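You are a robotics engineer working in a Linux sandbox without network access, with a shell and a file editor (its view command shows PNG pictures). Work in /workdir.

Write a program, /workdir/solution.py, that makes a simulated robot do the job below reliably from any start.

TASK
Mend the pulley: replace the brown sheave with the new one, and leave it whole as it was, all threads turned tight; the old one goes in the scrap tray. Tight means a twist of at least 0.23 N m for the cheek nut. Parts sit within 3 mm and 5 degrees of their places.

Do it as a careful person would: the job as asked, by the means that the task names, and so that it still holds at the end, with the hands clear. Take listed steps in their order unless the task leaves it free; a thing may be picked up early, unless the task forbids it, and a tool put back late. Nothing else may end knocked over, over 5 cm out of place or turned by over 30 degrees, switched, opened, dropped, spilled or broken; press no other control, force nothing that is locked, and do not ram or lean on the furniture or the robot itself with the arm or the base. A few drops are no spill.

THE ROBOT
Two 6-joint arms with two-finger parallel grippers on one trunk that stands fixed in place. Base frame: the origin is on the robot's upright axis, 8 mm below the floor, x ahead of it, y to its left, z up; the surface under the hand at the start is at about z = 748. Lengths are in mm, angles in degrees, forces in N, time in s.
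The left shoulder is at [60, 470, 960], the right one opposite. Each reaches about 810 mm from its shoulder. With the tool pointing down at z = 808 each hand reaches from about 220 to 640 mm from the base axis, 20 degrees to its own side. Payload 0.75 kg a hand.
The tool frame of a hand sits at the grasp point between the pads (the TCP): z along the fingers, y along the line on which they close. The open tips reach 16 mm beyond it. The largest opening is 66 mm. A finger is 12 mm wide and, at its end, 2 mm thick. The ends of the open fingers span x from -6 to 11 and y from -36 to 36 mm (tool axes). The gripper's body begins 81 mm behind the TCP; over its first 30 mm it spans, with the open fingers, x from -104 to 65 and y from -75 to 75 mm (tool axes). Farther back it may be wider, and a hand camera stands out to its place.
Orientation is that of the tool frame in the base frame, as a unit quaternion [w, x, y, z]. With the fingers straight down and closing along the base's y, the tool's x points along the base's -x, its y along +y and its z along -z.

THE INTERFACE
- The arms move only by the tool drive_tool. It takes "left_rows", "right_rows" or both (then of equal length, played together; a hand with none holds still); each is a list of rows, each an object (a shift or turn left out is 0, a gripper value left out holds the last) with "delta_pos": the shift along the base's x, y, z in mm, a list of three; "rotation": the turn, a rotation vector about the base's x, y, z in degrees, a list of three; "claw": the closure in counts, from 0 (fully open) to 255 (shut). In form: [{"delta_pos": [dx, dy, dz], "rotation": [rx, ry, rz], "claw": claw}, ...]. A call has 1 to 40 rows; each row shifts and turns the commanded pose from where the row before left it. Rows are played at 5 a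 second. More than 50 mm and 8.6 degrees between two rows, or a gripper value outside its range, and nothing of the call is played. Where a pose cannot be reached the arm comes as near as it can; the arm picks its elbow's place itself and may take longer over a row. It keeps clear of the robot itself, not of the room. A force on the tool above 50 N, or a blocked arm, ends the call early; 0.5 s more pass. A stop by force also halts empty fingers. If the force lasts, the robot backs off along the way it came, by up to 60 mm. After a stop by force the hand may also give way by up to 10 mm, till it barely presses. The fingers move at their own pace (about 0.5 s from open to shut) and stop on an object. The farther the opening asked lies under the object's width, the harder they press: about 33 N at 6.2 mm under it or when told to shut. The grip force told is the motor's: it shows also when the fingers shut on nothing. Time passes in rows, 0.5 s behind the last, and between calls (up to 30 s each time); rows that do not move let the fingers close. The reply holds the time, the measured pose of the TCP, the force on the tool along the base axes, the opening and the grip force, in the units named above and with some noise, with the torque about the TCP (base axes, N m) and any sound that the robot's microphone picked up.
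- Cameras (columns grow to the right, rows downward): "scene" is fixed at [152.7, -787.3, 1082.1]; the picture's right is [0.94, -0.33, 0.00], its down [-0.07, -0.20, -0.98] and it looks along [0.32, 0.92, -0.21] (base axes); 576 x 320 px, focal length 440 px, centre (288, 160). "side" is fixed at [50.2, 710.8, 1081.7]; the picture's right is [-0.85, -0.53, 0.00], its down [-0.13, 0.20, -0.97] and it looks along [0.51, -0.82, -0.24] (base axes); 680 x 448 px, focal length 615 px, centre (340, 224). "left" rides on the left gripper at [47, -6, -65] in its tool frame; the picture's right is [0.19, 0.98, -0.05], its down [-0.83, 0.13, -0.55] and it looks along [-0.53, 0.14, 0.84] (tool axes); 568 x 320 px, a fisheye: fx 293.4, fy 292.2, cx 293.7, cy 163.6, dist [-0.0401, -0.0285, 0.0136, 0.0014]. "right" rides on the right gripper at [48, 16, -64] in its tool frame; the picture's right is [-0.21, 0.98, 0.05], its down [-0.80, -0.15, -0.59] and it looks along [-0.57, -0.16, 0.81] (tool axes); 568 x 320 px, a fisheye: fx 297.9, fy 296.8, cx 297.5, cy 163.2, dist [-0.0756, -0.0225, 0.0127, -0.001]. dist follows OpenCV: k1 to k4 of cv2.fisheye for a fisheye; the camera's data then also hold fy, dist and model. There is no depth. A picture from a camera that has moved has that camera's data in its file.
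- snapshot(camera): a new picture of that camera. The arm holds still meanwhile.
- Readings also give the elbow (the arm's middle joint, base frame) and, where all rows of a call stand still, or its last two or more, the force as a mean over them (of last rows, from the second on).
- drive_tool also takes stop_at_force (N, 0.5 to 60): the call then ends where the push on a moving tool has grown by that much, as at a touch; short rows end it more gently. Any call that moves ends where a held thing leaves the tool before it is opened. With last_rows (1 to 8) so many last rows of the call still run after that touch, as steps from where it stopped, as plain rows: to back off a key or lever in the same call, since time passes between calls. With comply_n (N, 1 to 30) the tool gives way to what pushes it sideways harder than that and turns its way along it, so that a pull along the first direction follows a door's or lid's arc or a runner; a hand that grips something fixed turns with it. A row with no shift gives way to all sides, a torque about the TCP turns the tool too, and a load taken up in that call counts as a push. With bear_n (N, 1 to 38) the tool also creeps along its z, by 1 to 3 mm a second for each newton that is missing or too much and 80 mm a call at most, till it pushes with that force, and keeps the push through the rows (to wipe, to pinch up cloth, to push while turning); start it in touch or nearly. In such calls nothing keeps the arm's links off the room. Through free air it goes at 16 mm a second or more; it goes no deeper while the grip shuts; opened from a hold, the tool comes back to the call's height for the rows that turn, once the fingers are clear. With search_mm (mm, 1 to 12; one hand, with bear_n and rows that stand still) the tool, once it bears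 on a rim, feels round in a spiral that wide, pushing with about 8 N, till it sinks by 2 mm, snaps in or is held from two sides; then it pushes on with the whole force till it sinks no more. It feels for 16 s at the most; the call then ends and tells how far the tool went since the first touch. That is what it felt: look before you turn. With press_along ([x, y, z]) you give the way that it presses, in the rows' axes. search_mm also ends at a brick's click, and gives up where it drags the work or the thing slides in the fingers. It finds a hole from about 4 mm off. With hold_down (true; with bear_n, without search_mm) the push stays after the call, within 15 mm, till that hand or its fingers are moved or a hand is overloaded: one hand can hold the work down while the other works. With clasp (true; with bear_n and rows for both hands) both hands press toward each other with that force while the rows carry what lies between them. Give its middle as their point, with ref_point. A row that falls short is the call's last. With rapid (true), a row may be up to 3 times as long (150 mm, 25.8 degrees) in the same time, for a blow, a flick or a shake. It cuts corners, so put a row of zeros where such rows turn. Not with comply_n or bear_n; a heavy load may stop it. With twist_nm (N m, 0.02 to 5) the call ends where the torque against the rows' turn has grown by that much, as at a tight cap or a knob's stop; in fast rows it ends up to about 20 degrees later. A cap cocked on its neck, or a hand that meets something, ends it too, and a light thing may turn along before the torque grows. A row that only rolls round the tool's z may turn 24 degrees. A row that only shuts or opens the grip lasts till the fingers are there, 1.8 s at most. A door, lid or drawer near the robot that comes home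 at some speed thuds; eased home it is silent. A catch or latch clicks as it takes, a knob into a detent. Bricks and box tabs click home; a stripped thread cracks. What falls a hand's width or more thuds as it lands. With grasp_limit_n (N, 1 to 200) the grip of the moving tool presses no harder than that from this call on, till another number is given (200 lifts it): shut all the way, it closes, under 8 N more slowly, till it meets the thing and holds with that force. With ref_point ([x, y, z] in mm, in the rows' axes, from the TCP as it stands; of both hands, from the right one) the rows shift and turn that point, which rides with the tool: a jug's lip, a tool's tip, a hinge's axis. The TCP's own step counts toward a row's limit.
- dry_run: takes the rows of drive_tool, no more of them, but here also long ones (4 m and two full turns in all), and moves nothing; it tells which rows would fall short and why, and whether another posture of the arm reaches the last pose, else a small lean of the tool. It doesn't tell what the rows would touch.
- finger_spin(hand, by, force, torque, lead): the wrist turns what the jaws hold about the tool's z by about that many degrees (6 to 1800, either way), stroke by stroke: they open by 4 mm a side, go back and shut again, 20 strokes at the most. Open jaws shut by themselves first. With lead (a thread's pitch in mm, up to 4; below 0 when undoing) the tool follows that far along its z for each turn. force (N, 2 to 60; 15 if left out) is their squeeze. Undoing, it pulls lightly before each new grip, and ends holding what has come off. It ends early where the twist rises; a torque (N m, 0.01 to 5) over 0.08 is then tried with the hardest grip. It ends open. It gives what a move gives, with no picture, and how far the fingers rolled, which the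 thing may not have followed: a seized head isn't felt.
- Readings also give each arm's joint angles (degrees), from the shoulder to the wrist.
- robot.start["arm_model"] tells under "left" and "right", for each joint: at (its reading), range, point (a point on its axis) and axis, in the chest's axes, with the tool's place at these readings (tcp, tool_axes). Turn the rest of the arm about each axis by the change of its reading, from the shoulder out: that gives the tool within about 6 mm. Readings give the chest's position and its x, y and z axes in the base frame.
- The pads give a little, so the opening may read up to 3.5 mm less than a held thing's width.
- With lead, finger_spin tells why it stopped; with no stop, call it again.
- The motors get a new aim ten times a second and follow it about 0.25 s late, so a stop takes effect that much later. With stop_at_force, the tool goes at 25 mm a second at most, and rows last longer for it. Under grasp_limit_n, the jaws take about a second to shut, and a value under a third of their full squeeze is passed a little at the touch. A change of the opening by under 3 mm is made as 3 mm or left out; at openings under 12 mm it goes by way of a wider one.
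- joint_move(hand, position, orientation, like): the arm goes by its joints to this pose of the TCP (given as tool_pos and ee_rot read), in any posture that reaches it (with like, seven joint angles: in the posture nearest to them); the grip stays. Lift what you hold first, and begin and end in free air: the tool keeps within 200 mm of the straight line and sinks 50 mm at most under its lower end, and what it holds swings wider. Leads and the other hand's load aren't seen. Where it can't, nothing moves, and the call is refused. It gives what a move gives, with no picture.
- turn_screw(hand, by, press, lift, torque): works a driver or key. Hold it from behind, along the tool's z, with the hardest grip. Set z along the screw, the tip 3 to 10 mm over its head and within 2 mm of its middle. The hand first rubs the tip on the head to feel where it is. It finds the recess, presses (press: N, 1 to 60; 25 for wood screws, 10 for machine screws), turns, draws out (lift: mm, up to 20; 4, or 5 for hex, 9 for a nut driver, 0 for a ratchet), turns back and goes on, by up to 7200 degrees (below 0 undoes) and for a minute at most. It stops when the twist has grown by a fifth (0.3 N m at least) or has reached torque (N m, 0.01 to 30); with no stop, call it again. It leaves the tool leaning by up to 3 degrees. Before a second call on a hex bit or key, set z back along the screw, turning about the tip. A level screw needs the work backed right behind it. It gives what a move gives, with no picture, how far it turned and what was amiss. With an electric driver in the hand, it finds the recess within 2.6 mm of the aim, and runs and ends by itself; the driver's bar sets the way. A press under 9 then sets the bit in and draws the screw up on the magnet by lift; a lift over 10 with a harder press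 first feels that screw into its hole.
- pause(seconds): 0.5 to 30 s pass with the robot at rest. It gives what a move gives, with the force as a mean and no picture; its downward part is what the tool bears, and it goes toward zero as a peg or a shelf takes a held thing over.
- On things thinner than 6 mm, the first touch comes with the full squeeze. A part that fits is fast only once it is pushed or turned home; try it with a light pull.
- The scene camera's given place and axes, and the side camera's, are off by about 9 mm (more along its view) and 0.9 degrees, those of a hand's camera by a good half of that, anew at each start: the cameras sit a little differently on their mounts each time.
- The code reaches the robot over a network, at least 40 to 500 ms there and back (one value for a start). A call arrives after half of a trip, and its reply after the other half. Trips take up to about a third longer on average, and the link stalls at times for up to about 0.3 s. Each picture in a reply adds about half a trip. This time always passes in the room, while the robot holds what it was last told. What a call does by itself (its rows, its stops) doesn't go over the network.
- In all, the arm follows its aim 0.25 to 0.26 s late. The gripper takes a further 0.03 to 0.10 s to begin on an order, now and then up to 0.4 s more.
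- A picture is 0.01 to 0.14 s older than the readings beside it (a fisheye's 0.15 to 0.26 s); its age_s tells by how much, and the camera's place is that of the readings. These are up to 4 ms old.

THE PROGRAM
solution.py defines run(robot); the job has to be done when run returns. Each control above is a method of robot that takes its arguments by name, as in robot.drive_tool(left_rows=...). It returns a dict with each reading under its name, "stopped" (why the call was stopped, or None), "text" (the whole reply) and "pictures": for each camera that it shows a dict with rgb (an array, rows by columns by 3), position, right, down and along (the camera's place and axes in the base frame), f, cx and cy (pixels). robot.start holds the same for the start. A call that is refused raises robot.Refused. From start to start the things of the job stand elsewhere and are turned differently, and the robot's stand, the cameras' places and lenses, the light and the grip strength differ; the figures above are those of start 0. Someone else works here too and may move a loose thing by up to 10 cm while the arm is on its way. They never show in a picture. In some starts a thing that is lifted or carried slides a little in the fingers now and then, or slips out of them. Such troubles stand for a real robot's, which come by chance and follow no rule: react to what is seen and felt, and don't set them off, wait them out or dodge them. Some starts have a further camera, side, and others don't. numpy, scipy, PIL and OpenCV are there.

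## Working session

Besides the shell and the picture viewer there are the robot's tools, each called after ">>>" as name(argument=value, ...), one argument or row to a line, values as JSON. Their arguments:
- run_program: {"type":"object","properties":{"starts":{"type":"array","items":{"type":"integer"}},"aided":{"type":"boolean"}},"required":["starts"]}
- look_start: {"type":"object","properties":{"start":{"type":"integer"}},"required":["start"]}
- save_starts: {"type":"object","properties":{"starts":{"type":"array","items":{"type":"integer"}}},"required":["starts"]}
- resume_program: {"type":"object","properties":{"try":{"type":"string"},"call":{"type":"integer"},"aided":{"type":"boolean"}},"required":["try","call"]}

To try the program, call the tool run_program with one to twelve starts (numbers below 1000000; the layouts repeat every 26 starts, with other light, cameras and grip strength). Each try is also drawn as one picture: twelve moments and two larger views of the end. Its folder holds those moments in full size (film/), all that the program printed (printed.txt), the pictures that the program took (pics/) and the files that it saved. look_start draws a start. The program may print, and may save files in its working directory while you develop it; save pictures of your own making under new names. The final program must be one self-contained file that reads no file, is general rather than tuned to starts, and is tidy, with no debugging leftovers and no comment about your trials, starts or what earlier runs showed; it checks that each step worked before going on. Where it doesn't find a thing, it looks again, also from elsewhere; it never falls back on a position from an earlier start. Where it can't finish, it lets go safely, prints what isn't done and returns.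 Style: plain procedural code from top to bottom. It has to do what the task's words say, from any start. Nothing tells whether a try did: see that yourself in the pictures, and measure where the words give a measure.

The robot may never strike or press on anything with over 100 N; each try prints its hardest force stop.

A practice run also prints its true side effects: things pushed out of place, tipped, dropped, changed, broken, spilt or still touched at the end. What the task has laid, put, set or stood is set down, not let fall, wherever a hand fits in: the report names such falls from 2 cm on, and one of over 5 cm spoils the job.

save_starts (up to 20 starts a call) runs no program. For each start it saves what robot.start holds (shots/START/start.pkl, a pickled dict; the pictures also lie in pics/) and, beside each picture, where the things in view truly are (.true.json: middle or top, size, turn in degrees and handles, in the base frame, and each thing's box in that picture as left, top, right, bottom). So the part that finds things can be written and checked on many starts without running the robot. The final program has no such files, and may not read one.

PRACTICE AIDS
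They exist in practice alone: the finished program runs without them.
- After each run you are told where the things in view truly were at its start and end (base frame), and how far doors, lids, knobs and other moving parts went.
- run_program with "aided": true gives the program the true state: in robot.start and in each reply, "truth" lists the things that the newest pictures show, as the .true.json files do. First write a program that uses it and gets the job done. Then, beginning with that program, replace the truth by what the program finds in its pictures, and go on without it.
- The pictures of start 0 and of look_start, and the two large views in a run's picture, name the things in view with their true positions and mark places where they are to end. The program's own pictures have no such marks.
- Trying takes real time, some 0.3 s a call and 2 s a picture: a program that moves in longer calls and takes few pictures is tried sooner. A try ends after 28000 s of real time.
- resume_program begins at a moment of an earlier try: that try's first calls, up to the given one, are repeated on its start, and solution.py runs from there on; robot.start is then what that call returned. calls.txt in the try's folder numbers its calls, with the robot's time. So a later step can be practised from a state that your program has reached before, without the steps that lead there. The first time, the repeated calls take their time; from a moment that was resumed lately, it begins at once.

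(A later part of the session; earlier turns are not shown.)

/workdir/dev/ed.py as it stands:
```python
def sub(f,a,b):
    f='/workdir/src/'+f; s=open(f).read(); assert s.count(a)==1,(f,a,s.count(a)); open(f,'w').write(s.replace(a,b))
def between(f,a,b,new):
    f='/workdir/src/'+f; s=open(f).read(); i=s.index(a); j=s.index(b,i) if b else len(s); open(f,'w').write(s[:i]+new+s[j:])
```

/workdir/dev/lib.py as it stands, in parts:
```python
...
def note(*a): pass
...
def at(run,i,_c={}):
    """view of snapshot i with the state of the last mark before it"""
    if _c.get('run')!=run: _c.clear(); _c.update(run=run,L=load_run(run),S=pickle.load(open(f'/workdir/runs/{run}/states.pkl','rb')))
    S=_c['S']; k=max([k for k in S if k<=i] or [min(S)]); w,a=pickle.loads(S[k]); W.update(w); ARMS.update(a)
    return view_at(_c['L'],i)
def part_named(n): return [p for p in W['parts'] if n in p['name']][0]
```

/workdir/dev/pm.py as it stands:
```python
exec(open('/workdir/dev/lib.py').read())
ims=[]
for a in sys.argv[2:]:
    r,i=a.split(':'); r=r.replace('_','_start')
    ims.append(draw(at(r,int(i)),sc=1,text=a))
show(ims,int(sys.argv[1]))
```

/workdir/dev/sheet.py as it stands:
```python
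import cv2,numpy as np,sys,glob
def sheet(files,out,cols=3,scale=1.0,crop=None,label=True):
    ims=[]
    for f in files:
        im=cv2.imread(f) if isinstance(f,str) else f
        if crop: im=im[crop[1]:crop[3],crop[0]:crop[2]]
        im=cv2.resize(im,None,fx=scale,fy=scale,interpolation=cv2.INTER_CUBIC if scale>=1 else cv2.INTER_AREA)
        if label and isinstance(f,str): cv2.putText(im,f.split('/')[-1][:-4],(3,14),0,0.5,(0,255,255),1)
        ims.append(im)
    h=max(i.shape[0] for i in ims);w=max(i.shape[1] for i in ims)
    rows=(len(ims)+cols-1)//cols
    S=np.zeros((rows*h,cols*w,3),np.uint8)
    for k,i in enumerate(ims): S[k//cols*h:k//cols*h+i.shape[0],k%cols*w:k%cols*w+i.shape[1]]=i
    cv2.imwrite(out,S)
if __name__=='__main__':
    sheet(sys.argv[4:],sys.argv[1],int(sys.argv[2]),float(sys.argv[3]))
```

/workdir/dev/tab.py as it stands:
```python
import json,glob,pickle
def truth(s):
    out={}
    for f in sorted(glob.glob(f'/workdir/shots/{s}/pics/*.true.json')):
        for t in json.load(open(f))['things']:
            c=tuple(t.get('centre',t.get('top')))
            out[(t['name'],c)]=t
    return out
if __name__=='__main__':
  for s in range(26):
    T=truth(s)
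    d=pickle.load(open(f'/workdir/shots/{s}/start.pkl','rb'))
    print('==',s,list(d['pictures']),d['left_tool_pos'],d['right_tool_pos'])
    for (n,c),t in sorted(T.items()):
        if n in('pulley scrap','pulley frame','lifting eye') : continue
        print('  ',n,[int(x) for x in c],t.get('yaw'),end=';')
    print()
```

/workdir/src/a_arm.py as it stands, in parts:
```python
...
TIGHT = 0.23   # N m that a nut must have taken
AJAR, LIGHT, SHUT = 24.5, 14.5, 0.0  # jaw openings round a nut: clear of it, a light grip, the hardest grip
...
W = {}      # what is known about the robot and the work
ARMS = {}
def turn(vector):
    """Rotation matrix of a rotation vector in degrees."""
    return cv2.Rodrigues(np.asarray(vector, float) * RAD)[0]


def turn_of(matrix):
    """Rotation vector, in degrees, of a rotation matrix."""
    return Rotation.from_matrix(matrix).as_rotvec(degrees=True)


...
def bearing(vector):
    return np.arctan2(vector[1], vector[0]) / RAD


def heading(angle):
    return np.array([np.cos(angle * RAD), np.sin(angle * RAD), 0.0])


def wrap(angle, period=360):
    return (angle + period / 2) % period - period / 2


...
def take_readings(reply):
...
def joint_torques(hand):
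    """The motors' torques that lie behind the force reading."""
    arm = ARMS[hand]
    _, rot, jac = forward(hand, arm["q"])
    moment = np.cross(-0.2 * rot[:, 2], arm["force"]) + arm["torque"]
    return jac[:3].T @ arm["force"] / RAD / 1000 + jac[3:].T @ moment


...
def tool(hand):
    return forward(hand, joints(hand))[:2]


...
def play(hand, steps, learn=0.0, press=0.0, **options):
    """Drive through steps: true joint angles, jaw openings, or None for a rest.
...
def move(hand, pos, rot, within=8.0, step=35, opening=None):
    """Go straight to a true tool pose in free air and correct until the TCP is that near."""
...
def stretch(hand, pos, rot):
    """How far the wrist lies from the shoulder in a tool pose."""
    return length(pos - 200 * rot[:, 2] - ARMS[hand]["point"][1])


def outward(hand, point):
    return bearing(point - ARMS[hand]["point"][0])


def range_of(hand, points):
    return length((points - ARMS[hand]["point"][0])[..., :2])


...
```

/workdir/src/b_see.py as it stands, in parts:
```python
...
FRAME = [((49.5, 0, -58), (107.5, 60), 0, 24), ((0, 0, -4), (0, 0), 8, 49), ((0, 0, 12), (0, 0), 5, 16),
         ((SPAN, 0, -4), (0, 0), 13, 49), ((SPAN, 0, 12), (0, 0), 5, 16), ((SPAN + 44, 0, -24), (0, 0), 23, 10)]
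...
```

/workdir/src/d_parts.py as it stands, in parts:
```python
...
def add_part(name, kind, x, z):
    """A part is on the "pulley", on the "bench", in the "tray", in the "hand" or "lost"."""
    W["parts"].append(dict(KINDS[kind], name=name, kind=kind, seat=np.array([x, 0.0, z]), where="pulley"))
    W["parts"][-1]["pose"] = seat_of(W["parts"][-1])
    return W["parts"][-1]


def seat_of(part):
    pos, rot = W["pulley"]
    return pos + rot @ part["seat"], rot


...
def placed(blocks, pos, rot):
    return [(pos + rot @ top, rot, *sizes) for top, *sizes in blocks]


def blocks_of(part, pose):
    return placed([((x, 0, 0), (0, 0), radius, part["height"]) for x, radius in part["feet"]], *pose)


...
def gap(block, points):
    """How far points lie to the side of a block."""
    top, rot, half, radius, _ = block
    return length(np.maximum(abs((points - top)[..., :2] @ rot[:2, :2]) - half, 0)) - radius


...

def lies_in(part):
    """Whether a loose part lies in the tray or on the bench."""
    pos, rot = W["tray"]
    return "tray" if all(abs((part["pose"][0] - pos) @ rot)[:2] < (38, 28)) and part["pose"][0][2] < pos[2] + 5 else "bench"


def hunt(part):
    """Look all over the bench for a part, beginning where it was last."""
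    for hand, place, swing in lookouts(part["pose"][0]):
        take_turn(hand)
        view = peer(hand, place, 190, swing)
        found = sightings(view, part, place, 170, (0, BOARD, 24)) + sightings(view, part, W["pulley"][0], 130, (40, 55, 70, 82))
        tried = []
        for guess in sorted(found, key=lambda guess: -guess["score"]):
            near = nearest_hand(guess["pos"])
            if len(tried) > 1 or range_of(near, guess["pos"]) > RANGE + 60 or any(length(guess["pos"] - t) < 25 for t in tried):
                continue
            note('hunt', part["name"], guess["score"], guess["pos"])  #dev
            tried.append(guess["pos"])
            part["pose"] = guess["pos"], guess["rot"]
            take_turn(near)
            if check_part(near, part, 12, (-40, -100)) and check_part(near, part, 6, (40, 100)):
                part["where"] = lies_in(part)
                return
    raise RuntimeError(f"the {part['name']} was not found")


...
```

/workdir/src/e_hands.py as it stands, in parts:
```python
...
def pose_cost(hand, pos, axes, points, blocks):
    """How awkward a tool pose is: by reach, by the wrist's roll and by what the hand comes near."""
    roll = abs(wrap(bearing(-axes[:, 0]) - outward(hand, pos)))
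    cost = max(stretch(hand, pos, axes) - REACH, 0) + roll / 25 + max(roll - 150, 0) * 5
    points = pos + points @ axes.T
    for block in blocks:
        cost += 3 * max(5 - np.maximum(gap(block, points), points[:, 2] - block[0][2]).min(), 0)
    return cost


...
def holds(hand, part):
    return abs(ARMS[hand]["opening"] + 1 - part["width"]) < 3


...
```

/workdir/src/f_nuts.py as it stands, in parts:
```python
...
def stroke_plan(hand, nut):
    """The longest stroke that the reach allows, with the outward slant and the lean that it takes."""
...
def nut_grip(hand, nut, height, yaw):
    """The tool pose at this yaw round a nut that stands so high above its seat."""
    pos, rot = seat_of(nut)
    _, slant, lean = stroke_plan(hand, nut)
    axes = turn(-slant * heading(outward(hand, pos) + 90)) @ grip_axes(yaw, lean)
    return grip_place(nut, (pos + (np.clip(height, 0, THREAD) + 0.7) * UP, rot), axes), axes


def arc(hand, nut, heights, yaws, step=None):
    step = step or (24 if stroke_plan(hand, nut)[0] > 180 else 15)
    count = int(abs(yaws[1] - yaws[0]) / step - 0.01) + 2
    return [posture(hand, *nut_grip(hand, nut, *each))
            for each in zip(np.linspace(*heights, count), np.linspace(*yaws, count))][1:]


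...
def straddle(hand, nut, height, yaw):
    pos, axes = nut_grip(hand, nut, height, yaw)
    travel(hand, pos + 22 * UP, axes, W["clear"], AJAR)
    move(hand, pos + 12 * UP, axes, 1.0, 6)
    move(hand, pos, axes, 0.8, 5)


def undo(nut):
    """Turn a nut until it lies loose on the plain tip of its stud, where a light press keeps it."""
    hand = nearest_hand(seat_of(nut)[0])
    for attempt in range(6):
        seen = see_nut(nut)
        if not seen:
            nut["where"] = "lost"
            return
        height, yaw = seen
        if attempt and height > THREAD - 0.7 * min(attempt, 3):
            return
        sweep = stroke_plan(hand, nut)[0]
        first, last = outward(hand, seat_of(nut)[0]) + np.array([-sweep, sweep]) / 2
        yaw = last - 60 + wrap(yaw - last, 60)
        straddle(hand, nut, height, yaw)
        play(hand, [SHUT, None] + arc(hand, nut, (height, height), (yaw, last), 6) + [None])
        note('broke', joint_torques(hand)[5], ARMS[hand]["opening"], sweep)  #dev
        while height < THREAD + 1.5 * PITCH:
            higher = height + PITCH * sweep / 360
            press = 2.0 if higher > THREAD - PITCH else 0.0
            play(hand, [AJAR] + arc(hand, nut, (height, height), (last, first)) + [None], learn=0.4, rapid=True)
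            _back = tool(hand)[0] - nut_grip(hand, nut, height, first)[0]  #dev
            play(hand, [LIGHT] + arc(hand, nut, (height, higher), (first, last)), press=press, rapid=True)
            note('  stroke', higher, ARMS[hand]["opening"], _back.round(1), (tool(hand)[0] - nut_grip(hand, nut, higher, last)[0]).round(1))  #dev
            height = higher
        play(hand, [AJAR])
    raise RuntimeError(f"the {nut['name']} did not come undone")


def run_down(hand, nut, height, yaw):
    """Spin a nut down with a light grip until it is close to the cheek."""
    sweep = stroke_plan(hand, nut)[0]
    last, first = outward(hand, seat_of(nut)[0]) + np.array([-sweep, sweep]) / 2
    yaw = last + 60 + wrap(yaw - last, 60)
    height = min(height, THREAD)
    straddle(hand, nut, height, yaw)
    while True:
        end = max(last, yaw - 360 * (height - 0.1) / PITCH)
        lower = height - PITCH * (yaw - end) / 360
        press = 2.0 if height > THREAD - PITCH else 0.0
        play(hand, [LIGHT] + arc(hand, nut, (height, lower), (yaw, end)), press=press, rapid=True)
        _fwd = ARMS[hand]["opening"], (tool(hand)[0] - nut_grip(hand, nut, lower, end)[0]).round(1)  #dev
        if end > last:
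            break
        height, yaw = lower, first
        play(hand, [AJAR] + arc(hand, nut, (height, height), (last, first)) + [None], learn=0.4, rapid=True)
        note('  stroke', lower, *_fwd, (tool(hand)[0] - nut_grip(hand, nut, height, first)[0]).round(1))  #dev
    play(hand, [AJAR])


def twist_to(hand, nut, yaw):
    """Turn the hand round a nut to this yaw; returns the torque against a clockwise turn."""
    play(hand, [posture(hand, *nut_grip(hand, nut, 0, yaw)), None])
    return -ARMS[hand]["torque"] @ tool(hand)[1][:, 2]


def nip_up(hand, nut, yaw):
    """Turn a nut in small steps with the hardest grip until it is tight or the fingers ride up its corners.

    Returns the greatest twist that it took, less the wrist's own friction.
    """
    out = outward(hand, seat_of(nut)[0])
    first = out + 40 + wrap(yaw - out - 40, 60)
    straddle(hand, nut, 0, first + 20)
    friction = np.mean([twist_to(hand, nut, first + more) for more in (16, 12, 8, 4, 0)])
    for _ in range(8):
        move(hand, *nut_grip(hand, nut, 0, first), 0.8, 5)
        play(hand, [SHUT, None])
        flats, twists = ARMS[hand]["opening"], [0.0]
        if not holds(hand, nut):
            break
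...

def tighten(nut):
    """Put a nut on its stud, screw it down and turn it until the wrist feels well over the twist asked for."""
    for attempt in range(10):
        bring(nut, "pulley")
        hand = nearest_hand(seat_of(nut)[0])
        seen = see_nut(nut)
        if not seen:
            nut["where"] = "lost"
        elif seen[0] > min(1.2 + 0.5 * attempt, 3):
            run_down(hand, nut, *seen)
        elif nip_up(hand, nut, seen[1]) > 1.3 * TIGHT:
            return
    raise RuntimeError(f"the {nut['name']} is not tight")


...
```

```bash
cd /workdir && grep -v 'stroke\|\] view\|truth lift\|spot\|wiggle\|hold\|\] part' runs/021_start127/out.txt | awk -F'[][]' '$2>686' | cut -c1-150 | head -70;  grep 'truth pulley\|!!\|tight\|nip' runs/021_start101/out.txt | tail -22 | cut -c1-170
```

```text
[694] take nut over the sheaves left [ 0. -0.2 -0.3] 16.4 lean 9.0 roll -4.1
[697] pulley left 0.92 0.36 [-0.1 0.3 0.35] 0.38
[705] sink [ 1. -0.8 4.4] 3.0
[709] sink [0.5 0.2 1.2] 3.0
[710] put nut over the sheaves pulley 1.23 1.23 0.65 1431.4
[713] pulley left 0.96 0.97 [-0.02 -0.51 -0.08] 0.03
[715] nut nut over the sheaves -50 (0.82 9.48 20.46)
[717] nut nut over the sheaves 50 (0.72 8.43 18.85)
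[717] truth cheek nut (((475.0 75.0 835.0) 110.0 0) ((364.0 -16.0 744.0) 80.0 0))
[719] pulley left 0.96 0.97 [ 0.05 0.04 -0.03] -0.01
[721] nut nut over the sheaves -50 (0.79 9.4 19.33)
[723] nut nut over the sheaves 50 (0.69 8.52 19.62)
[723] truth cheek nut (((475.0 75.0 835.0) 110.0 0) ((364.0 -16.0 744.0) 80.0 0))
[769] pulley left 0.95 0.97 [-0.43 0.48 0. ] 0.05
[771] nut nut over the sheaves -50 (0.92 1.53 43.99)
[771] truth cheek nut (((475.0 75.0 826.0) 134.0 0) ((364.0 -16.0 744.0) 80.0 0))
[790] tight 40 0.04 [0.06 0.01 0.05 0.15 0.22 0.38 0.43] 16.2 16.6
[791] ===== on nut 1629.3
[791] truth pulley frame (((480.0 43.0 799.0) -81.0 0))
[794] pulley right 0.94 1.0 [ 0.61 0.72 -0.22] -1.13
[801] pulley right 0.93 1.0 [-0.09 0.17 -0.3 ] -0.01
[809] pulley right 0.93 1.0 [-0.39 0.16 -0.3 ] 0.04
[811] nut nut by the eye -50 (0.28 -1.89 54.22)
[813] nut nut by the eye 50 (0.31 -1.77 2.94)
[815] nut nut by the eye 0 (0.31 -2.33 43.11)
[817] nut nut by the eye 100 (0.38 -3.09 49.55)
[819] nut nut by the eye -100 (0.36 -0.84 37.95)
[821] hunt nut by the eye 0.92 [379.55 -79.05 752.33]
[827] pulley right 0.93 1.0 [ 0.19 -0.25 -0.27] -0.01
[836] take nut by the eye right [ 0.3 0.2 -0.2] 16.4 lean 21.0 roll 3.0
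[839] pulley right 0.93 0.67 [-0.28 0.02 -0.27] 0.26
[844] sink [1.1 1.3 2.9] 3.0
[848] sink [ 0.7 -0.1 0.1] 3.0
[849] put nut by the eye pulley 0.05 0.05 1.22 1739.4
[852] pulley right 0.88 1.0 [ 0.17 0.14 -0.32] 0.33
[854] nut nut by the eye -50 (0.59 8.65 47.69)
[856] nut nut by the eye 50 (0.77 8.21 48.99)
[856] truth cheek nut (((475.0 75.0 826.0) 100.0 0) ((488.0 -3.0 835.0) 78.0 0))
[858] pulley right 0.88 1.0 [ 0.06 0.03 -0.25] 0.02
[860] nut nut by the eye -50 (0.56 8.84 43.88)
[862] nut nut by the eye 50 (0.9 8.09 47.9)
[862] truth cheek nut (((475.0 75.0 826.0) 100.0 0) ((488.0 -3.0 835.0) 78.0 0))
[934] pulley right 0.89 1.0 [ 0.2 0.2 -0.36] 0.38
[936] nut nut by the eye -50 (0.62 0.92 50.59)
[938] nut nut by the eye 50 (0.82 0.08 52.54)
[938] truth cheek nut (((475.0 76.0 826.0) 100.0 0) ((488.0 -3.0 827.0) -38.0 0))
[966] pulley right 0.81 0.88 [ 4.3 24.44 0.36] 4.21
[968] nut nut by the eye -50 (0.36 13.07 2.21)
[970] nut nut by the eye 50 (0.49 0.17 0.75)
[972] nut nut by the eye 0 (0.44 3.1 2.0)
[974] nut nut by the eye 100 (0.36 13.06 16.28)
[976] nut nut by the eye -100 (0.46 6.1 13.08)
[979] pulley left 0.87 0.91 [-1.05 -3.29 0.51] 1.18
[981] nut nut by the eye -50 (0.77 2.74 2.82)
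[983] nut nut by the eye 50 (0.77 2.27 1.94)
[983] truth cheek nut (((476.0 95.0 830.0) 107.0 2) ((499.0 18.0 828.0) -28.0 3))
[985] pulley left 0.9 0.92 [-0.21 -0.34 0.43] -0.11
[987] nut nut by the eye -50 (0.79 2.86 3.03)
[989] nut nut by the eye 50 (0.77 2.25 1.64)
[989] truth cheek nut (((476.0 95.0 830.0) 107.0 2) ((499.0 18.0 828.0) -28.0 3))
[1019] pulley left 0.88 0.94 [0.05 3.23 0.42] -1.47
[1021] nut nut by the eye -50 (0.87 2.23 57.03)
[1021] truth cheek nut (((477.0 98.0 831.0) 106.0 3) ((498.0 21.0 827.0) 84.0 3))
[1043] tight 20 0.04 [0. 0.11 0.24 0.39 0.37] 16.2 16.4
[1044] ===== eye 2155.6
[1044] truth pulley frame (((484.0 70.0 802.0) -79.0 3))
[1047] pulley right 0.81 0.95 [4.56 6.11 0.29] -5.59
[1049] pulley right 0.58 1.0 [-5.04 5.48 0.3 ] 3.06
[1049] eye 0.12 0.78 1.25
[1049] truth pulley frame (((484.0 70.0 802.0) -79.0 3))
[360] truth pulley frame (((480.0 45.0 799.0) -80.0 0))
[398] truth pulley frame (((480.0 45.0 799.0) -81.0 0))
[436] truth pulley frame (((480.0 45.0 799.0) -80.0 0))
[473] truth pulley frame (((480.0 45.0 799.0) -80.0 0))
[473] truth pulley frame (((480.0 45.0 799.0) -80.0 0))
[520] truth pulley frame (((480.0 44.0 799.0) -80.0 0))
[559] truth pulley frame (((481.0 44.0 799.0) -80.0 0))
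[626] truth pulley frame (((481.0 44.0 799.0) -80.0 0))
[736] tight 40 0.01 [0.06 0.09 0.16 0.21 0.32 0.44 0.49] 16.2 16.4
[737] truth pulley frame (((480.0 45.0 799.0) -82.0 0))
[878] nip 60 0.02 [ 0.06 -0.03 0.06 0.16 0.03 0.03 0.05] 16.1 16.1
[905] nip 100 0.02 [ 0.08 0.07 0.05 0.12 -0.03 -0.11 -0.1 ] 16.1 16.2
[1002] !! drive_tool {'stopped': 'stopped in row 4 (right hand): the held thing left the tool; the commanded pose is now the measured one'}
[1106] tight 45 0.03 [0.31 0.3 0.28 0.34 0.33 0.31 0.33] 16.1 17.5
[1107] truth pulley frame (((490.0 55.0 802.0) -41.0 5))
[1110] !! drive_tool {'left hand out of reach, approached as far as the arm can': 'row 14 (row 14: joint 6 at its end (1 is at the shoulder); short by 2.0 mm and 3.0 degr
[1112] truth pulley frame (((490.0 55.0 802.0) -41.0 5))
[1114] !! drive_tool {'left hand out of reach, approached as far as the arm can': 'row 3 (row 3: joint 2 at its end (1 is at the shoulder); short by 9.0 mm and 0.0 degree
[1116] !! drive_tool {'left hand out of reach, approached as far as the arm can': 'row 2 (row 2: joint 2 at its end (1 is at the shoulder); short by 4.0 mm and 0.0 degree
[1129] truth pulley frame (((491.0 59.0 802.0) -33.0 5))
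[1151] truth pulley frame (((431.0 89.0 803.0) -3.0 8))
[1177] truth pulley frame (((339.0 76.0 775.0) -53.0 0))
```

```bash
cd /workdir && cat > dev/h1.py <<'E'
exec(open('/workdir/dev/lib.py').read())
run,hand,a,b=sys.argv[1],sys.argv[2],int(sys.argv[3]),int(sys.argv[4])
at(run,a);L=at.__defaults__[0]['L'];nut=part_named(sys.argv[5] if len(sys.argv)>5 else 'by the eye')
seat=seat_of(nut)[0];out=outward(hand,seat);R=turn([0,0,out])
print('range',range_of(hand,seat),stroke_plan(hand,nut),'out',out)
for i in range(a,b):
    if L[i][0]=='snapshot': continue
    take_readings(L[i][2]);p,r=tool(hand);yaw=bearing(turn(stroke_plan(hand,nut)[1]*heading(out+90))@r[:,1])-90
    g=nut_grip(hand,nut,0,yaw)
    print(i,len(L[i][1].get(hand+'_rows',[])),'yaw %.0f'%wrap(yaw-out),'err',((p-g[0])@R).round(1),'rot',turn_of(r@g[1].T).round(0),'o',ARMS[hand]['opening'],'tq %.2f'%(-ARMS[hand]['torque']@r[:,2]),'stretch %.0f'%stretch(hand,p,r),ARMS[hand]['q'].round(0),joint_torques(hand).round(1))
E
python3 dev/h1.py 021_start127 right 939 966
```

```text
range 637.5013053295993 (60, np.float64(4.0), np.float64(18.490241769462962)) out 46.515119051344136
939 10 yaw 86 err [-21.8  -0.1  21.8] rot [-0. -2. -0.] o 23.9 tq -0.03 stretch 604 [ 40.  66.  19.  21.  92. -88.] [-0.3 -2.6 -1.2 -0.1  0.3  0. ]
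940 6 yaw 86 err [-23.1  -0.    4.6] rot [-1. -1. -0.] o 23.9 tq -0.04 stretch 604 [ 40.  67.  21.  21.  91. -88.] [-0.3 -1.9 -0.6  0.1 -0.3  0. ]
941 6 yaw 86 err [-24.9   1.3   3. ] rot [-1. -0. -0.] o 23.9 tq -0.01 stretch 604 [ 40.  67.  21.  21.  92. -88.] [-0.3 -2.5 -0.7  0.1 -0.3 -0. ]
942 6 yaw 86 err [-25.7   1.3   0. ] rot [-1. -0. -0.] o 23.9 tq 0.02 stretch 604 [ 40.  67.  21.  21.  91. -88.] [ 0.3 -1.8 -0.7 -0.1 -0.1 -0. ]
943 6 yaw 86 err [-25.9   1.4  -2.1] rot [-2.  1. -0.] o 23.7 tq 0.09 stretch 606 [ 40.  70.  15.  21.  95. -86.] [-0.  -1.4 -0.6  0.1  0.3 -0.1]
944 7 yaw 86 err [-23.5   0.3   9.9] rot [-1. -1. -0.] o 23.9 tq -0.01 stretch 605 [ 40.  68.  17.  21.  94. -87.] [ 0.1  2.3  1.1 -0.1 -0.2  0. ]
945 6 yaw 86 err [-24.2   0.4   4. ] rot [-1. -0. -0.] o 23.9 tq 0.01 stretch 606 [ 40.  70.  14.  21.  95. -86.] [-0.3 -2.9 -1.5  0.  -0.3 -0. ]
946 7 yaw 86 err [-21.8  -0.3   4. ] rot [-1. -1. -0.] o 22.7 tq -0.03 stretch 606 [ 40.  69.  15.  21.  94. -87.] [-1.4 -9.1 -4.5 -0.1 -0.4  0. ]
947 6 yaw 86 err [-21.   -0.4   3.9] rot [-0. -1. -0.] o 22.7 tq -0.00 stretch 604 [ 40.  66.  21.  21.  90. -88.] [-1.7 -9.7 -5.2 -0.2  0.2  0. ]
948 6 yaw 86 err [-21.1  -0.3   4. ] rot [-0. -1. -0.] o 23.1 tq 0.05 stretch 604 [ 40.  67.  21.  21.  91. -88.] [-1.4 -9.5 -4.3 -0.  -0.4 -0.1]
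949 6 yaw 86 err [-21.3  -0.    4.2] rot [-0. -1. -0.] o 23.5 tq -0.01 stretch 604 [ 40.  67.  20.  21.  91. -88.] [-1.4 -8.6 -4.  -0.2 -0.2  0. ]
950 6 yaw 86 err [-24.4   0.6  -2.9] rot [-1. -0. -0.] o 23.1 tq 0.02 stretch 604 [ 40.  68.  20.  21.  92. -87.] [-1.5 -7.7 -3.4 -0.1 -0.1 -0. ]
951 7 yaw 86 err [-24.    0.8  -3.1] rot [-1.  0. -0.] o 22.5 tq 0.01 stretch 605 [ 40.  69.  17.  21.  93. -87.] [-1.8 -9.7 -4.8 -0.2  0.2  0. ]
952 2 yaw 82 err [-21.8   0.8  -2.5] rot [-1.  1. -0.] o 20.6 tq 0.12 stretch 605 [ 40.  69.  17.  22.  93. -84.] [ -2.5 -12.2  -5.6  -0.3   0.5  -0.1]
953 2 yaw 78 err [-16.3  -0.2  -1.7] rot [-1.  1.  0.] o 20.4 tq -0.04 stretch 605 [ 40.  69.  18.  22.  90. -80.] [ -4.  -12.5  -6.1  -0.1   0.4   0.1]
954 2 yaw 74 err [-6.5  3.3 -0.6] rot [ 0. -0.  0.] o 23.1 tq 0.09 stretch 605 [ 40.  69.  17.  22.  89. -76.] [-1.1 -6.9 -3.3 -0.1  0.3 -0.1]
955 2 yaw 70 err [-7.3  4.7 -1. ] rot [0. 0. 0.] o 23.7 tq 0.13 stretch 601 [ 40.  65.  26.  22.  83. -74.] [ 0.9 -0.2 -0.4 -0.   0.  -0.1]
956 2 yaw 66 err [-0.3  3.7  0.4] rot [0. 0. 0.] o 23.3 tq 0.03 stretch 604 [ 40.  68.  19.  22.  85. -69.] [ 0.  -6.7 -3.2 -0.1 -0.2 -0. ]
957 2 yaw 66 err [0.9 4.  0.5] rot [0. 0. 0.] o 23.3 tq 0.10 stretch 605 [ 40.  70.  16.  22.  87. -68.] [ 0.1 -7.2 -3.6 -0.1 -0.4 -0.1]
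958 2 yaw 66 err [1.3 4.1 0.3] rot [0. 0. 0.] o 23.5 tq 0.01 stretch 605 [ 40.  68.  18.  22.  85. -68.] [ 0.1 -0.2 -0.3 -0.  -0.1 -0. ]
959 2 yaw 66 err [0.7 4.5 0.1] rot [0. 0. 0.] o 23.5 tq 0.10 stretch 604 [ 41.  68.  20.  22.  85. -69.] [ 1.3 -3.4 -2.1 -0.1 -0.4 -0.1]
960 2 yaw 67 err [ 0.5  4.9 -0. ] rot [1. 0. 0.] o 23.1 tq 0.15 stretch 604 [ 40.  68.  20.  22.  85. -69.] [ 0.5 -6.  -3.3 -0.   0.2 -0.1]
961 2 yaw 67 err [ 0.1  5.2 -0.1] rot [0. 0. 0.] o 23.3 tq 0.04 stretch 605 [ 40.  68.  19.  22.  85. -69.] [ 1.6 -7.1 -3.3 -0.2 -0.4 -0.1]
962 2 yaw 67 err [ 0.2  4.9 -0.2] rot [0. 0. 0.] o 23.3 tq 0.08 stretch 605 [ 40.  69.  18.  22.  86. -69.] [ 2.1 -7.7 -3.5  0.1  0.2 -0.1]
963 2 yaw 65 err [ 1.7 -4.2 -4.2] rot [0. 0. 0.] o 0.0 tq -0.01 stretch 605 [ 40.  69.  19.  21.  85. -69.] [ 1.  -5.4 -2.6 -0.2  0.3  0. ]
964 1 yaw 65 err [ 1.8 -3.5 -5.6] rot [0. 0. 0.] o 23.5 tq 0.06 stretch 604 [ 40.  69.  19.  21.  84. -69.] [ 0.6 -5.2 -2.9 -0.   0.2 -0. ]
965 20 yaw -37 err [-24.2  42.6  54.8] rot [6. 9. 1.] o 65.9 tq 0.00 stretch 570 [51. 46. 51.  1. 69. 47.] [-0.2  4.3  0.6 -0.  -0.1 -0. ]
```

```bash
cd /workdir && python3 dev/h1.py 021_start101 right 863 908 | cut -c1-170; python3 - <<'E'
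import sys; sys.path.insert(0,'/workdir/dev')
from tab import truth
import numpy as np
R=[]
for s in range(26):
    t=[v for (n,c),v in truth(s).items() if n=='pulley frame'][0]
    c=np.array(t['centre'][:2]);a=t['yaw']*np.pi/180;d=np.array([np.cos(a),np.sin(a)])
    R.append((s,[int(min(np.hypot(*(c+k*d-[60,y])) for y in (470,-470))) for k in (-32.5,47.5)]))
print(sorted(R,key=lambda r:-max(r[1])))
E
```

```text
range 636.6563429422625 (60, np.float64(4.0), np.float64(18.21372604960034)) out 46.7811882427678
863 2 yaw 20 err [ 2.  -0.3  0.4] rot [ 1. -0.  0.] o 25.0 tq 0.00 stretch 565 [ 44.  51.  53.  12.  56. -23.] [-0.5  4.3 -1.2  0.1  0.3  0. ]
864 2 yaw 16 err [ 1.7 -0.9 -0.1] rot [ 1. -0.  0.] o 25.0 tq -0.00 stretch 565 [ 44.  51.  53.  10.  56. -18.] [-0.7  4.9 -0.5  0.1  0.2  0. ]
865 2 yaw 16 err [ 1.7 -0.9 -0.1] rot [ 1. -0.  0.] o 25.0 tq -0.01 stretch 565 [ 44.  51.  53.  10.  56. -18.] [-0.4  4.4 -0.6  0.   0.2  0. ]
866 2 yaw 16 err [ 1.8 -0.7  0. ] rot [ 1. -0.  0.] o 16.1 tq -0.02 stretch 564 [ 44.  51.  54.  11.  55. -18.] [-0.4  1.9 -1.8  0.1 -0.2  0. ]
867 2 yaw 11 err [ 1.9 -0.9 -0. ] rot [ 0. -0.  0.] o 16.1 tq 0.03 stretch 564 [ 45.  51.  54.   8.  55. -11.] [-0.9  2.7 -2.2  0.   0.3 -0. ]
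868 2 yaw 6 err [ 1.8 -0.5 -0. ] rot [ 1. -0.  0.] o 16.1 tq 0.07 stretch 561 [45. 50. 55.  6. 54. -5.] [-0.3  2.9 -2.  -0.   0.4 -0.1]
869 2 yaw 1 err [ 1.9 -0.6 -0. ] rot [ 1. -1. -0.] o 16.1 tq 0.03 stretch 561 [46. 50. 55.  4. 54.  2.] [-0.4 -2.1  0.8  0.   0.1 -0. ]
870 2 yaw -4 err [ 1.9 -0.7 -0. ] rot [ 1. -0.  0.] o 16.1 tq 0.05 stretch 561 [46. 50. 55.  2. 54.  8.] [-0.7 -1.9  1.4 -0.1 -0.2 -0.1]
871 2 yaw -9 err [ 1.6 -0.6 -0. ] rot [ 0. -1. -0.] o 16.1 tq 0.03 stretch 562 [47. 50. 55. -1. 54. 15.] [-0.7 -1.9  2.1 -0.  -0.2 -0. ]
872 2 yaw -14 err [ 1.4 -0.9  0.1] rot [ 1. -1. -0.] o 16.1 tq 0.08 stretch 563 [48. 50. 54. -3. 55. 22.] [-0.2 -2.1  1.9 -0.1 -0.3 -0.1]
873 2 yaw -19 err [ 1.5 -0.9  0. ] rot [ 0. -1. -0.] o 16.1 tq -0.02 stretch 565 [48. 51. 53. -5. 56. 28.] [-1.3 -2.1  1.8  0.  -0.4 -0. ]
874 2 yaw -23 err [ 1.4 -1.   0.1] rot [ 1. -1. -0.] o 16.1 tq 0.07 stretch 567 [49. 51. 52. -7. 57. 34.] [-0.7 -2.5  1.7 -0.1 -0.2 -0.1]
875 2 yaw -29 err [ 1.3 -1.2  0.1] rot [ 0. -1. -0.] o 16.1 tq 0.17 stretch 570 [49. 52. 50. -9. 59. 40.] [-0.  -0.9  0.9 -0.3  0.3 -0.2]
876 2 yaw -34 err [ 1.5 -1.2  0.1] rot [ 0. -1. -0.] o 16.1 tq 0.05 stretch 573 [ 50.  53.  49. -10.  61.  46.] [-0.4 -2.   1.4  0.  -0.1 -0.1]
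877 2 yaw -39 err [ 0.9 -0.9  0.2] rot [ 0. -1. -0.] o 16.1 tq 0.05 stretch 576 [ 50.  54.  47. -12.  63.  52.] [-0.7 -2.5  1.6 -0.1 -0.2 -0.1]
878 2 yaw -44 err [ 0.8 -1.   0.2] rot [ 0. -1. -0.] o 16.1 tq 0.06 stretch 581 [ 51.  56.  44. -13.  66.  57.] [-0.6 -1.9  1.6  0.  -0.1 -0.1]
879 5 yaw 15 err [ 0.8 -0.7  2.9] rot [ 1. -0.  0.] o 24.1 tq 0.04 stretch 563 [ 44.  50.  54.  10.  55. -17.] [ 0.2 -2.2  1.8 -0.1 -0.3 -0.1]
880 2 yaw 16 err [ 1.  -0.3  1.2] rot [ 1. -0.  0.] o 24.1 tq -0.01 stretch 563 [ 44.  51.  54.  11.  55. -18.] [-0.5 -2.5  1.7 -0.1 -0.2  0. ]
881 2 yaw 16 err [ 2.3 -0.6  1.2] rot [ 1. -0.  0.] o 24.1 tq -0.02 stretch 565 [ 44.  51.  53.  10.  56. -18.] [-0.6 -2.4  1.7  0.  -0.3  0. ]
882 2 yaw 16 err [ 2.6 -0.6  1.3] rot [ 1. -0.  0.] o 24.1 tq -0.01 stretch 565 [ 44.  51.  53.  10.  56. -18.] [ 0.4  1.1 -1.1  0.  -0.3  0. ]
883 2 yaw 16 err [ 0.5 -0.4 -1.6] rot [ 0. -0.  0.] o 24.1 tq 0.02 stretch 564 [ 44.  51.  54.  10.  56. -18.] [ 0.7  0.9 -1.8 -0.   0.3 -0. ]
884 2 yaw 16 err [ 1.4 -0.6 -1.6] rot [ 1. -0.  0.] o 24.1 tq 0.02 stretch 564 [ 44.  51.  54.  10.  56. -18.] [-0.2  1.2  1.8 -0.1  0.  -0. ]
885 2 yaw 16 err [ 1.5 -0.6 -1.5] rot [ 1. -0.  0.] o 16.1 tq 0.04 stretch 564 [ 44.  51.  54.  10.  55. -18.] [ 0.2  0.4  1.   0.1  0.4 -0. ]
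886 2 yaw 11 err [ 0.9 -0.4 -1.5] rot [ 1. -1. -0.] o 16.1 tq 0.04 stretch 562 [ 45.  50.  55.   8.  54. -11.] [-0.8  3.  -2.   0.   0.3 -0. ]
887 2 yaw 6 err [ 0.6 -0.2 -1.5] rot [ 0. -0. -0.] o 16.1 tq -0.01 stretch 562 [45. 50. 55.  6. 54. -5.] [-0.5 -1.8  0.8  0.1 -0.4 -0. ]
888 2 yaw 1 err [ 1.  -0.8 -1.3] rot [ 0. -0. -0.] o 16.1 tq 0.00 stretch 562 [46. 50. 55.  3. 54.  2.] [ 0.1  2.4 -0.3  0.1  0.1  0. ]
889 2 yaw -4 err [ 0.3 -0.5 -0.9] rot [-0. -0. -0.] o 16.1 tq 0.02 stretch 562 [47. 50. 55.  1. 55.  9.] [-0.3  2.7  2.7 -0.  -0.2 -0. ]
890 2 yaw -9 err [ 1.5 -1.2 -1.2] rot [-0. -0. -0.] o 16.1 tq -0.01 stretch 564 [47. 51. 54. -1. 55. 15.] [-0.7 -2.4  2.4  0.1 -0.4 -0. ]
891 2 yaw -14 err [ 1.3 -0.5 -1.2] rot [ 0. -0. -0.] o 16.1 tq 0.06 stretch 564 [48. 51. 54. -3. 55. 22.] [-0.5  4.9 -0.8  0.   0.5 -0. ]
892 2 yaw -19 err [ 0.7 -0.2 -1. ] rot [-0. -0. -0.] o 16.1 tq -0.02 stretch 566 [48. 51. 53. -6. 57. 29.] [-0.2 -2.5  1.9  0.  -0.4 -0. ]
893 2 yaw -24 err [ 0.6 -0.2 -1.1] rot [ 0. -1. -0.] o 16.1 tq 0.04 stretch 567 [49. 52. 52. -7. 58. 35.] [-0.6 -2.   2.1 -0.  -0.2 -0. ]
894 2 yaw -29 err [ 0.7 -0.4 -1. ] rot [-0. -0. -0.] o 16.1 tq 0.03 stretch 571 [49. 53. 50. -9. 60. 40.] [-0.1 -2.8  1.7 -0.1 -0.3 -0. ]
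895 2 yaw -34 err [ 0.8 -0.4 -1.3] rot [-0. -0. -0.] o 16.1 tq 0.02 stretch 574 [ 50.  54.  48. -10.  62.  46.] [-0.5 -2.7  1.7 -0.1 -0.4 -0. ]
896 2 yaw -39 err [ 0.9 -0.5 -1.2] rot [-0. -1. -0.] o 16.2 tq 0.03 stretch 578 [ 50.  55.  46. -12.  64.  52.] [-0.2 -2.5  1.5 -0.  -0.3 -0. ]
897 2 yaw -44 err [ 0.8 -0.5 -1.2] rot [-0. -1. -0.] o 16.2 tq 0.14 stretch 582 [ 51.  56.  43. -13.  67.  57.] [-0.4 -2.6  1.5 -0.1 -0.1 -0.1]
898 2 yaw -49 err [ 0.9 -0.7 -1.2] rot [-0. -0. -0.] o 16.2 tq 0.17 stretch 587 [ 51.  58.  40. -13.  70.  62.] [-0.3 -2.4  1.3 -0.1 -0.  -0.2]
899 2 yaw -54 err [ 0.8 -0.9 -1.3] rot [-0. -1. -0.] o 16.2 tq 0.09 stretch 591 [ 51.  60.  36. -14.  73.  67.] [-0.2 -2.2  1.2  0.1 -0.1 -0.1]
900 2 yaw -59 err [ 1.  -1.1 -1.3] rot [-0. -0. -0.] o 16.2 tq 0.08 stretch 597 [ 51.  63.  30. -15.  78.  71.] [-0.4 -2.6  0.5 -0.1 -0.2 -0.1]
901 2 yaw -64 err [ 0.9 -1.2 -1.2] rot [-1. -0. -0.] o 16.2 tq 0.07 stretch 603 [ 52.  67.  22. -15.  83.  75.] [-0.6 -2.6 -0.4  0.  -0.1 -0.1]
902 2 yaw -68 err [-0.3 -0.8 -1.2] rot [ 0. -1. -0.] o 16.3 tq 0.14 stretch 603 [ 52.  67.  22. -16.  83.  79.] [-0.9 -0.4 -0.6 -0.1 -0.  -0.1]
903 2 yaw -74 err [-4.4  0.7 -0.4] rot [ 0. -1. -0.] o 16.2 tq -0.02 stretch 605 [ 52.  69.  18. -16.  87.  84.] [-0.5 -1.7 -0.8 -0.1 -0.5 -0. ]
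904 2 yaw -79 err [-8.6  1.9  0.5] rot [ 1. -1. -0.] o 16.2 tq -0.09 stretch 606 [ 52.  70.  14. -16.  90.  89.] [-0.  -0.5 -0.5 -0.2 -0.6  0.1]
905 2 yaw -84 err [-14.2   2.4   1. ] rot [ 1. -1.  0.] o 16.2 tq -0.08 stretch 606 [ 52.  70.  14. -15.  92.  93.] [ 0.8  4.2  1.6 -0.2 -0.7  0.1]
906 1 yaw -84 err [-16.9   3.    0.5] rot [1. 0. 0.] o 25.1 tq 0.08 stretch 605 [ 52.  69.  17. -15.  92.  94.] [ 0.6  4.5  2.1 -0.   0.2 -0.1]
907 12 yaw -37 err [-21.   51.4  66.6] rot [9. 8. 1.] o 66.0 tq 0.03 stretch 564 [51. 44. 54.  2. 65. 47.] [ 0.4  4.3 -1.1 -0.1  0.4 -0. ]
[(23, [571, 633]), (0, [578, 623]), (16, [563, 623]), (5, [565, 621]), (3, [547, 611]), (7, [610, 556]), (25, [582, 606]), (12, [546, 603]), (10, [555, 598]), (13, [598, 583]), (6, [533, 597]), (24, [545, 594]), (1, [577, 593]), (9, [548, 590]), (22, [534, 587]), (15, [573, 584]), (17, [584, 521]), (14, [527, 581]), (18, [534, 580]), (8, [502, 567]), (4, [565, 522]), (21, [492, 560]), (11, [490, 548]), (2, [545, 497]), (20, [542, 491]), (19, [520, 479])]
```

```bash
cd /workdir && grep -v 'stroke\|\] view\|truth\|spot\|\] nut\|\] pulley' runs/021_start125/out.txt | awk '/on upper sheave/{f=1} f' | cut -c1-140 | head -40; grep 'DROP\|hunt' runs/021_start125/out.txt | head -30;  echo; grep -v 'stroke\|\] view\|spot\|\] nut\|\] pulley' runs/021_start146/out.txt | awk '/DROP/{f=1} f' | cut -c1-140 | head -20; python3 - <<'E'
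import pickle
L=pickle.load(open('/workdir/runs/021_start146/log.pkl','rb'))
seen=set()
for i,l in enumerate(L):
    for t in l[2].get('truth') or []:
        if 'nut' in t['name'] and i>170:
            k=(tuple(t['centre']),t['tilt'])
            if k not in seen: seen.add(k);print(i,k)
E
```

```text
[440] ===== on upper sheave 914.2
[444] part upper sheave left 25 0.7 1.0 [-2.2 -1.9 -0.1] [-0.29 0.59] 0.7 -1.05
[447] part upper sheave left 10 0.68 0.93 [1.6 1.1 2.4] [-0.26 0.6 ] 0.68 -3.45
[456] take upper sheave left [ 2.9 -1.1 4.9] 63.6 lean 41.51 roll -75.0
[461] part upper sheave left 25 0.37 1.0 [15. 7. 0.4] [ 0.18 -0.06] 0.37 -3.84
[463] part upper sheave left 25 0.37 1.0 [-2.7 -1.1 4.1] [-0.52 0.57] 0.37 -7.56
[465] part upper sheave left 25 0.39 1.0 [-1. 2.1 3. ] [-0.17 0.58] 0.39 -6.41
[467] seated upper sheave 0.25 0.95 [-0.2 -0.2 4.6]
[469] seated upper sheave 0.38 0.89 [0.5 0.5 8.6]
[471] seated upper sheave 0.41 0.95 [-1.3 0.4 -8.6]
[473] hunt upper sheave 0.61 [446.77 229.1 838.51]
[475] part upper sheave left 12 0.39 1.0 [ -5.7 -10.9 -1.4] [-0.12 -0.05] 0.39 -59.73
[477] part upper sheave left 12 0.39 1.0 [ 0.5 -1.1 -2.2] [-0.1 -0.03] 0.39 -58.96
[477] hunt upper sheave 0.51 [455.61 199.74 822.01]
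[479] part upper sheave left 12 0.51 0.91 [ 0.3 -0.1 -2.8] [-0.05 0.33] 0.51 -1.82
[481] part upper sheave left 12 0.58 0.84 [ 9.1 -7.4 6.7] [ 0.14 -0.14] 0.58 -3.33
[483] part upper sheave left 6 0.34 0.82 [-3.2 -3.6 3.9] [ 0.5 -0.1] 0.34 -7.19
[485] part upper sheave left 6 0.31 0.93 [ 0.4 1.2 -0.3] [ 0.19 -0.08] 0.31 -2.98
[487] hunt upper sheave 0.57 [451.63 184.41 821.4 ]
[489] part upper sheave left 12 0.47 0.86 [1.7 6. 7.6] [ 0.08 -0.16] 0.47 -3.59
[491] part upper sheave left 12 0.51 0.89 [12.2 2.9 1.9] [ 0.19 -0.07] 0.51 2.03
[493] hunt upper sheave 0.57 [442.96 238.35 836.66]
[495] part upper sheave left 12 0.46 1.0 [7.9 4.5 0.9] [ 0.03 -0.02] 0.46 -60.18
[497] part upper sheave left 12 0.34 1.0 [-3.5 1.6 1.2] [0.05 0.05] 0.34 -60.46
[497] hunt upper sheave 0.39 [457.16 202.86 795.84]
[499] part upper sheave left 12 0.82 0.39 [ 0.8 -7.7 2.4] [-0.04 -0.06] 0.82 19.17
[501] part upper sheave left 12 0.64 0.39 [11. -8.5 5. ] [ 0.02 -0.02] 0.64 16.57
[503] hunt upper sheave 0.53 [451.51 176.01 822.22]
[505] part upper sheave left 12 0.51 0.86 [ 4.5 10.9 -2.3] [-0. -0.1] 0.51 -2.57
[507] part upper sheave left 12 0.49 0.91 [12.5 11.9 5.8] [ 0.2 -0.05] 0.49 -2.64
[509] hunt upper sheave 0.53 [448.49 264.45 784.24]
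[511] part upper sheave left 12 0.42 1.0 [-4.5 5.2 0.3] [-0.12 -0.02] 0.42 -7.2
[513] part upper sheave left 12 0.42 1.0 [ 0.8 -0.4 0.9] [ 0.31 -0.25] 0.42 -7.76
[513] hunt upper sheave 0.39 [462.67 264.47 851.51]
[515] part upper sheave left 12 0.3 1.0 [ 1.5 -0.9 0.2] [ 0.04 -0.25] 0.3 -74.3
[517] part upper sheave left 12 0.42 1.0 [ 0.2 -1.4 -2. ] [-0.08 -0.04] 0.42 -72.16
[519] hunt upper sheave 0.5 [299.45 166.66 796.59]
[521] part upper sheave left 12 0.43 1.0 [13.2 1. 0.8] [0.18 0.06] 0.43 -20.05
[523] part upper sheave left 12 0.27 1.0 [2.3 3. 3.1] [-0.15 -0.08] 0.27 -22.36
[525] hunt upper sheave 0.58 [466.54 192.75 821.24]
[104] DROP nut by the eye bench 2 6
[121] hunt nut by the eye 0.84 [446.57 108.38 779.79]
[198] DROP upper cheek bench 2 8
[209] hunt upper cheek 0.38 [456.08 193.39 806.8 ]
[215] hunt upper cheek 0.51 [487.94 48.79 762.4 ]
[221] hunt upper cheek 0.41 [488.52 126.09 794.96]
[231] hunt upper cheek 0.72 [316.02 146.01 744.43]
[246] DROP upper sheave bench 3 7
[257] hunt upper sheave 0.61 [447.06 256.21 781.24]
[272] DROP divider bench 2 5
[283] hunt divider 0.86 [505.98 216.46 779.07]
[473] hunt upper sheave 0.61 [446.77 229.1 838.51]
[477] hunt upper sheave 0.51 [455.61 199.74 822.01]
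[487] hunt upper sheave 0.57 [451.63 184.41 821.4 ]
[493] hunt upper sheave 0.57 [442.96 238.35 836.66]
[497] hunt upper sheave 0.39 [457.16 202.86 795.84]
[503] hunt upper sheave 0.53 [451.51 176.01 822.22]
[509] hunt upper sheave 0.53 [448.49 264.45 784.24]
[513] hunt upper sheave 0.39 [462.67 264.47 851.51]
[519] hunt upper sheave 0.5 [299.45 166.66 796.59]
[525] hunt upper sheave 0.58 [466.54 192.75 821.24]
[531] hunt upper sheave 0.48 [510.91 118.01 849.48]
[537] hunt upper sheave 0.6 [487.07 78.03 822.84]
[541] hunt upper sheave 0.53 [509.19 70.62 807.55]
[547] hunt upper sheave 0.49 [446.85 232.44 807.86]
[551] hunt upper sheave 0.47 [438.13 287.06 793.98]
[559] hunt upper sheave 0.71 [399.41 279.12 837.98]
[565] hunt upper sheave 0.57 [452.55 165.51 823.8 ]
[571] hunt upper sheave 0.86 [ 521.23 -145.66 791.37]
[583] hunt upper sheave 0.57 [477.76 68.49 822.5 ]

[180] DROP nut by the eye bench 2 8
[182] !! drive_tool {'heard': 'thud'}
[218] hunt nut by the eye 0.81 [ 408.3 -129.32 774.96]
[220] part nut by the eye right 12 0.74 1.0 [-1.1 0. -0.4] [-0. 0.01] 0.74 -18.31
[222] part nut by the eye right 6 0.72 1.0 [ 2.6 -4.7 0.5] [0.01 0.01] 0.72 -18.81
[224] part nut by the eye right 6 0.72 1.0 [ 7. -3.7 1.6] [ 0.01 -0.01] 0.72 -19.9
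[226] hunt nut by the eye 0.74 [ 415.56 -135.54 773.82]
[228] part nut by the eye right 12 0.68 1.0 [-8.1 6.3 0.4] [ 0.01 -0. ] 0.68 -17.92
[230] part nut by the eye right 12 0.62 1.0 [-5.4 9.6 2.1] [-0. 0.] 0.62 -19.66
[232] hunt nut by the eye 0.77 [ 423.64 -128.52 750.6 ]
[234] part nut by the eye right 12 0.53 1.0 [-11.5 -1.2 12.2] [-0.06 0.01] 0.53 -6.51
[236] part nut by the eye right 12 0.51 1.0 [-13.9 -1.4 12.5] [-0.02 0.06] 0.51 -6.87
[265] ===== over 600.4
[265] truth pulley frame (((484.0 63.0 794.0) -85.0 0))
[265] truth lifting eye (((488.0 -14.0 788.0) -89.0 1))
[265] real time 922.42
171 ((481.0, 95.0, 822.0), 0)
171 ((488.0, 15.0, 830.0), 0)
180 ((488.0, 17.0, 851.0), 0)
181 ((239.0, 7.0, 527.0), 45)
182 ((173.0, -29.0, 50.0), 180)
```

```bash
cd /workdir && python3 - <<'E'
import sys; sys.path.insert(0,'dev')
from ed import *
between('f_nuts.py','''    out = outward(hand, seat_of(nut)[0])
    first = out + 40''','def tighten','''    last = outward(hand, seat_of(nut)[0]) - 35
    yaw = last + 40 + wrap(yaw - last - 40, 60)
    straddle(hand, nut, 0, last + 60)
    friction = np.mean([twist_to(hand, nut, last + more) for more in range(56, 35, -4)])
    flats, twists = nut["width"], [0.0]
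    for _ in range(10):
        move(hand, *nut_grip(hand, nut, 0, yaw), 0.8, 5)
        play(hand, [SHUT, None])
        if not holds(hand, nut):
            break
        flats = min(flats, ARMS[hand]["opening"])
        for step in np.linspace(yaw, last, round((yaw - last) / 5) + 1)[1:]:
            twists.append(twist_to(hand, nut, step) - friction)
            if min(twists[-2:]) > 1.7 * TIGHT or ARMS[hand]["opening"] > flats + 1.2:
                note('  tight', yaw - step, friction, np.round(twists[-7:], 2), flats, ARMS[hand]["opening"])  #dev
                play(hand, [AJAR])
                return max(twists)
        note('  nip', yaw - last, friction, np.round(twists[-7:], 2), flats, ARMS[hand]["opening"])  #dev
        yaw = last + 60
        play(hand, [AJAR] + arc(hand, nut, (0, 0), (last, yaw)), rapid=True)
    play(hand, [AJAR])
    return 0.0


''')
sub('f_nuts.py','yaw = last - 60 + wrap(yaw - last, 60)','yaw = last - 48 + wrap(yaw - last + 48, 60)')
sub('f_nuts.py','yaw = last + 60 + wrap(yaw - last, 60)','yaw = last + 40 + wrap(yaw - last - 40, 60)')
sub('e_hands.py','''    """How awkward a tool pose is: by reach, by the wrist's roll and by what the hand comes near."""''','''    """How awkward a tool pose is: by reach, by the wrist's roll, by uneven jaws and by what the hand comes near."""''')
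sub('e_hands.py','+ max(roll - 150, 0) * 5','+ max(roll - 150, 0) * 5 + 80 * abs(axes[2, 1])')
between('d_parts.py','def lies_in','def hunt','''def lies_in(part):
    """Whether a loose part lies in the tray, clear on the bench, or astray on the jig."""
    top = part["pose"][0]
    pos, rot = W["tray"]
    if all(abs((top - pos) @ rot)[:2] < (38, 28)) and top[2] < pos[2] + 5:
        return "tray"
    jig = placed(FRAME, *W["pulley"])[0]
    return "bench" if all(gap(jig, top) > radius for top, _, _, radius, _ in blocks_of(part, part["pose"])) else "astray"


''')
sub('d_parts.py','''in the "tray", in the "hand" or "lost"."""''','''in the "tray", in the "hand", "astray" or "lost"."""''')
E
for r in 129 5 108 70 24; do grep 'tray' runs/021_start$r/out.txt | cut -c1-150; grep calibrated runs/021_start$r/out.txt | cut -c1-60; done; python3 dev/pm.py 2 $(for r in 129 5; do grep '\] tray' runs/021_start$r/out.txt | awk -F'[][]' -v r=$r '{printf "021_%s:%s ", r, $2}'; done)
```

```text
[332] tray (0.59 [ 537. -266. 771.] 151.74)
[365] put lower sheave tray -1.42 -1.42 0.21 717.2
[368] tray (0.5 [ 531. -267. 772.] 151.51)
[44] calibrated 18 0.95 [477.14 63.98 815.34] -100.96 [ 0.9 
[401] tray None
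[403] tray (0.5 [ 492. -181. 762.] 77.25)
[430] put lower sheave tray 10.62 10.62 0.46 761.8
[433] tray (0.49 [ 490. -188. 771.] 77.13)
[44] calibrated 18 0.86 [499.62 106.3 814.7 ] -88.19 [-0.9 0
[275] tray (0.88 [ 492. -368. 771.] 174.61)
[298] put lower sheave tray -2.66 -2.66 0.37 659.2
[301] tray (0.88 [ 492. -368. 771.] 174.9)
[43] calibrated 18 0.92 [428.21 -44.43 814.74] -75.3 [-1.5 -
[311] tray (0.65 [ 573. -119. 774.] -2.99)
[338] put lower sheave tray -1.25 -1.25 0.11 793.2
[341] tray (0.59 [ 573. -119. 774.] -2.98)
[56] calibrated 18 0.92 [504.58 172.29 817.59] -90.7 [ 0.4 -
[347] tray (0.77 [ 587. -199. 788.] 70.26)
[373] put lower sheave tray -2.33 -2.33 0.52 712.9
[376] tray (0.68 [ 586. -200. 788.] 69.75)
[44] calibrated 18 0.88 [494.89 130.49 831.39] -94.02 [-0.4 
```

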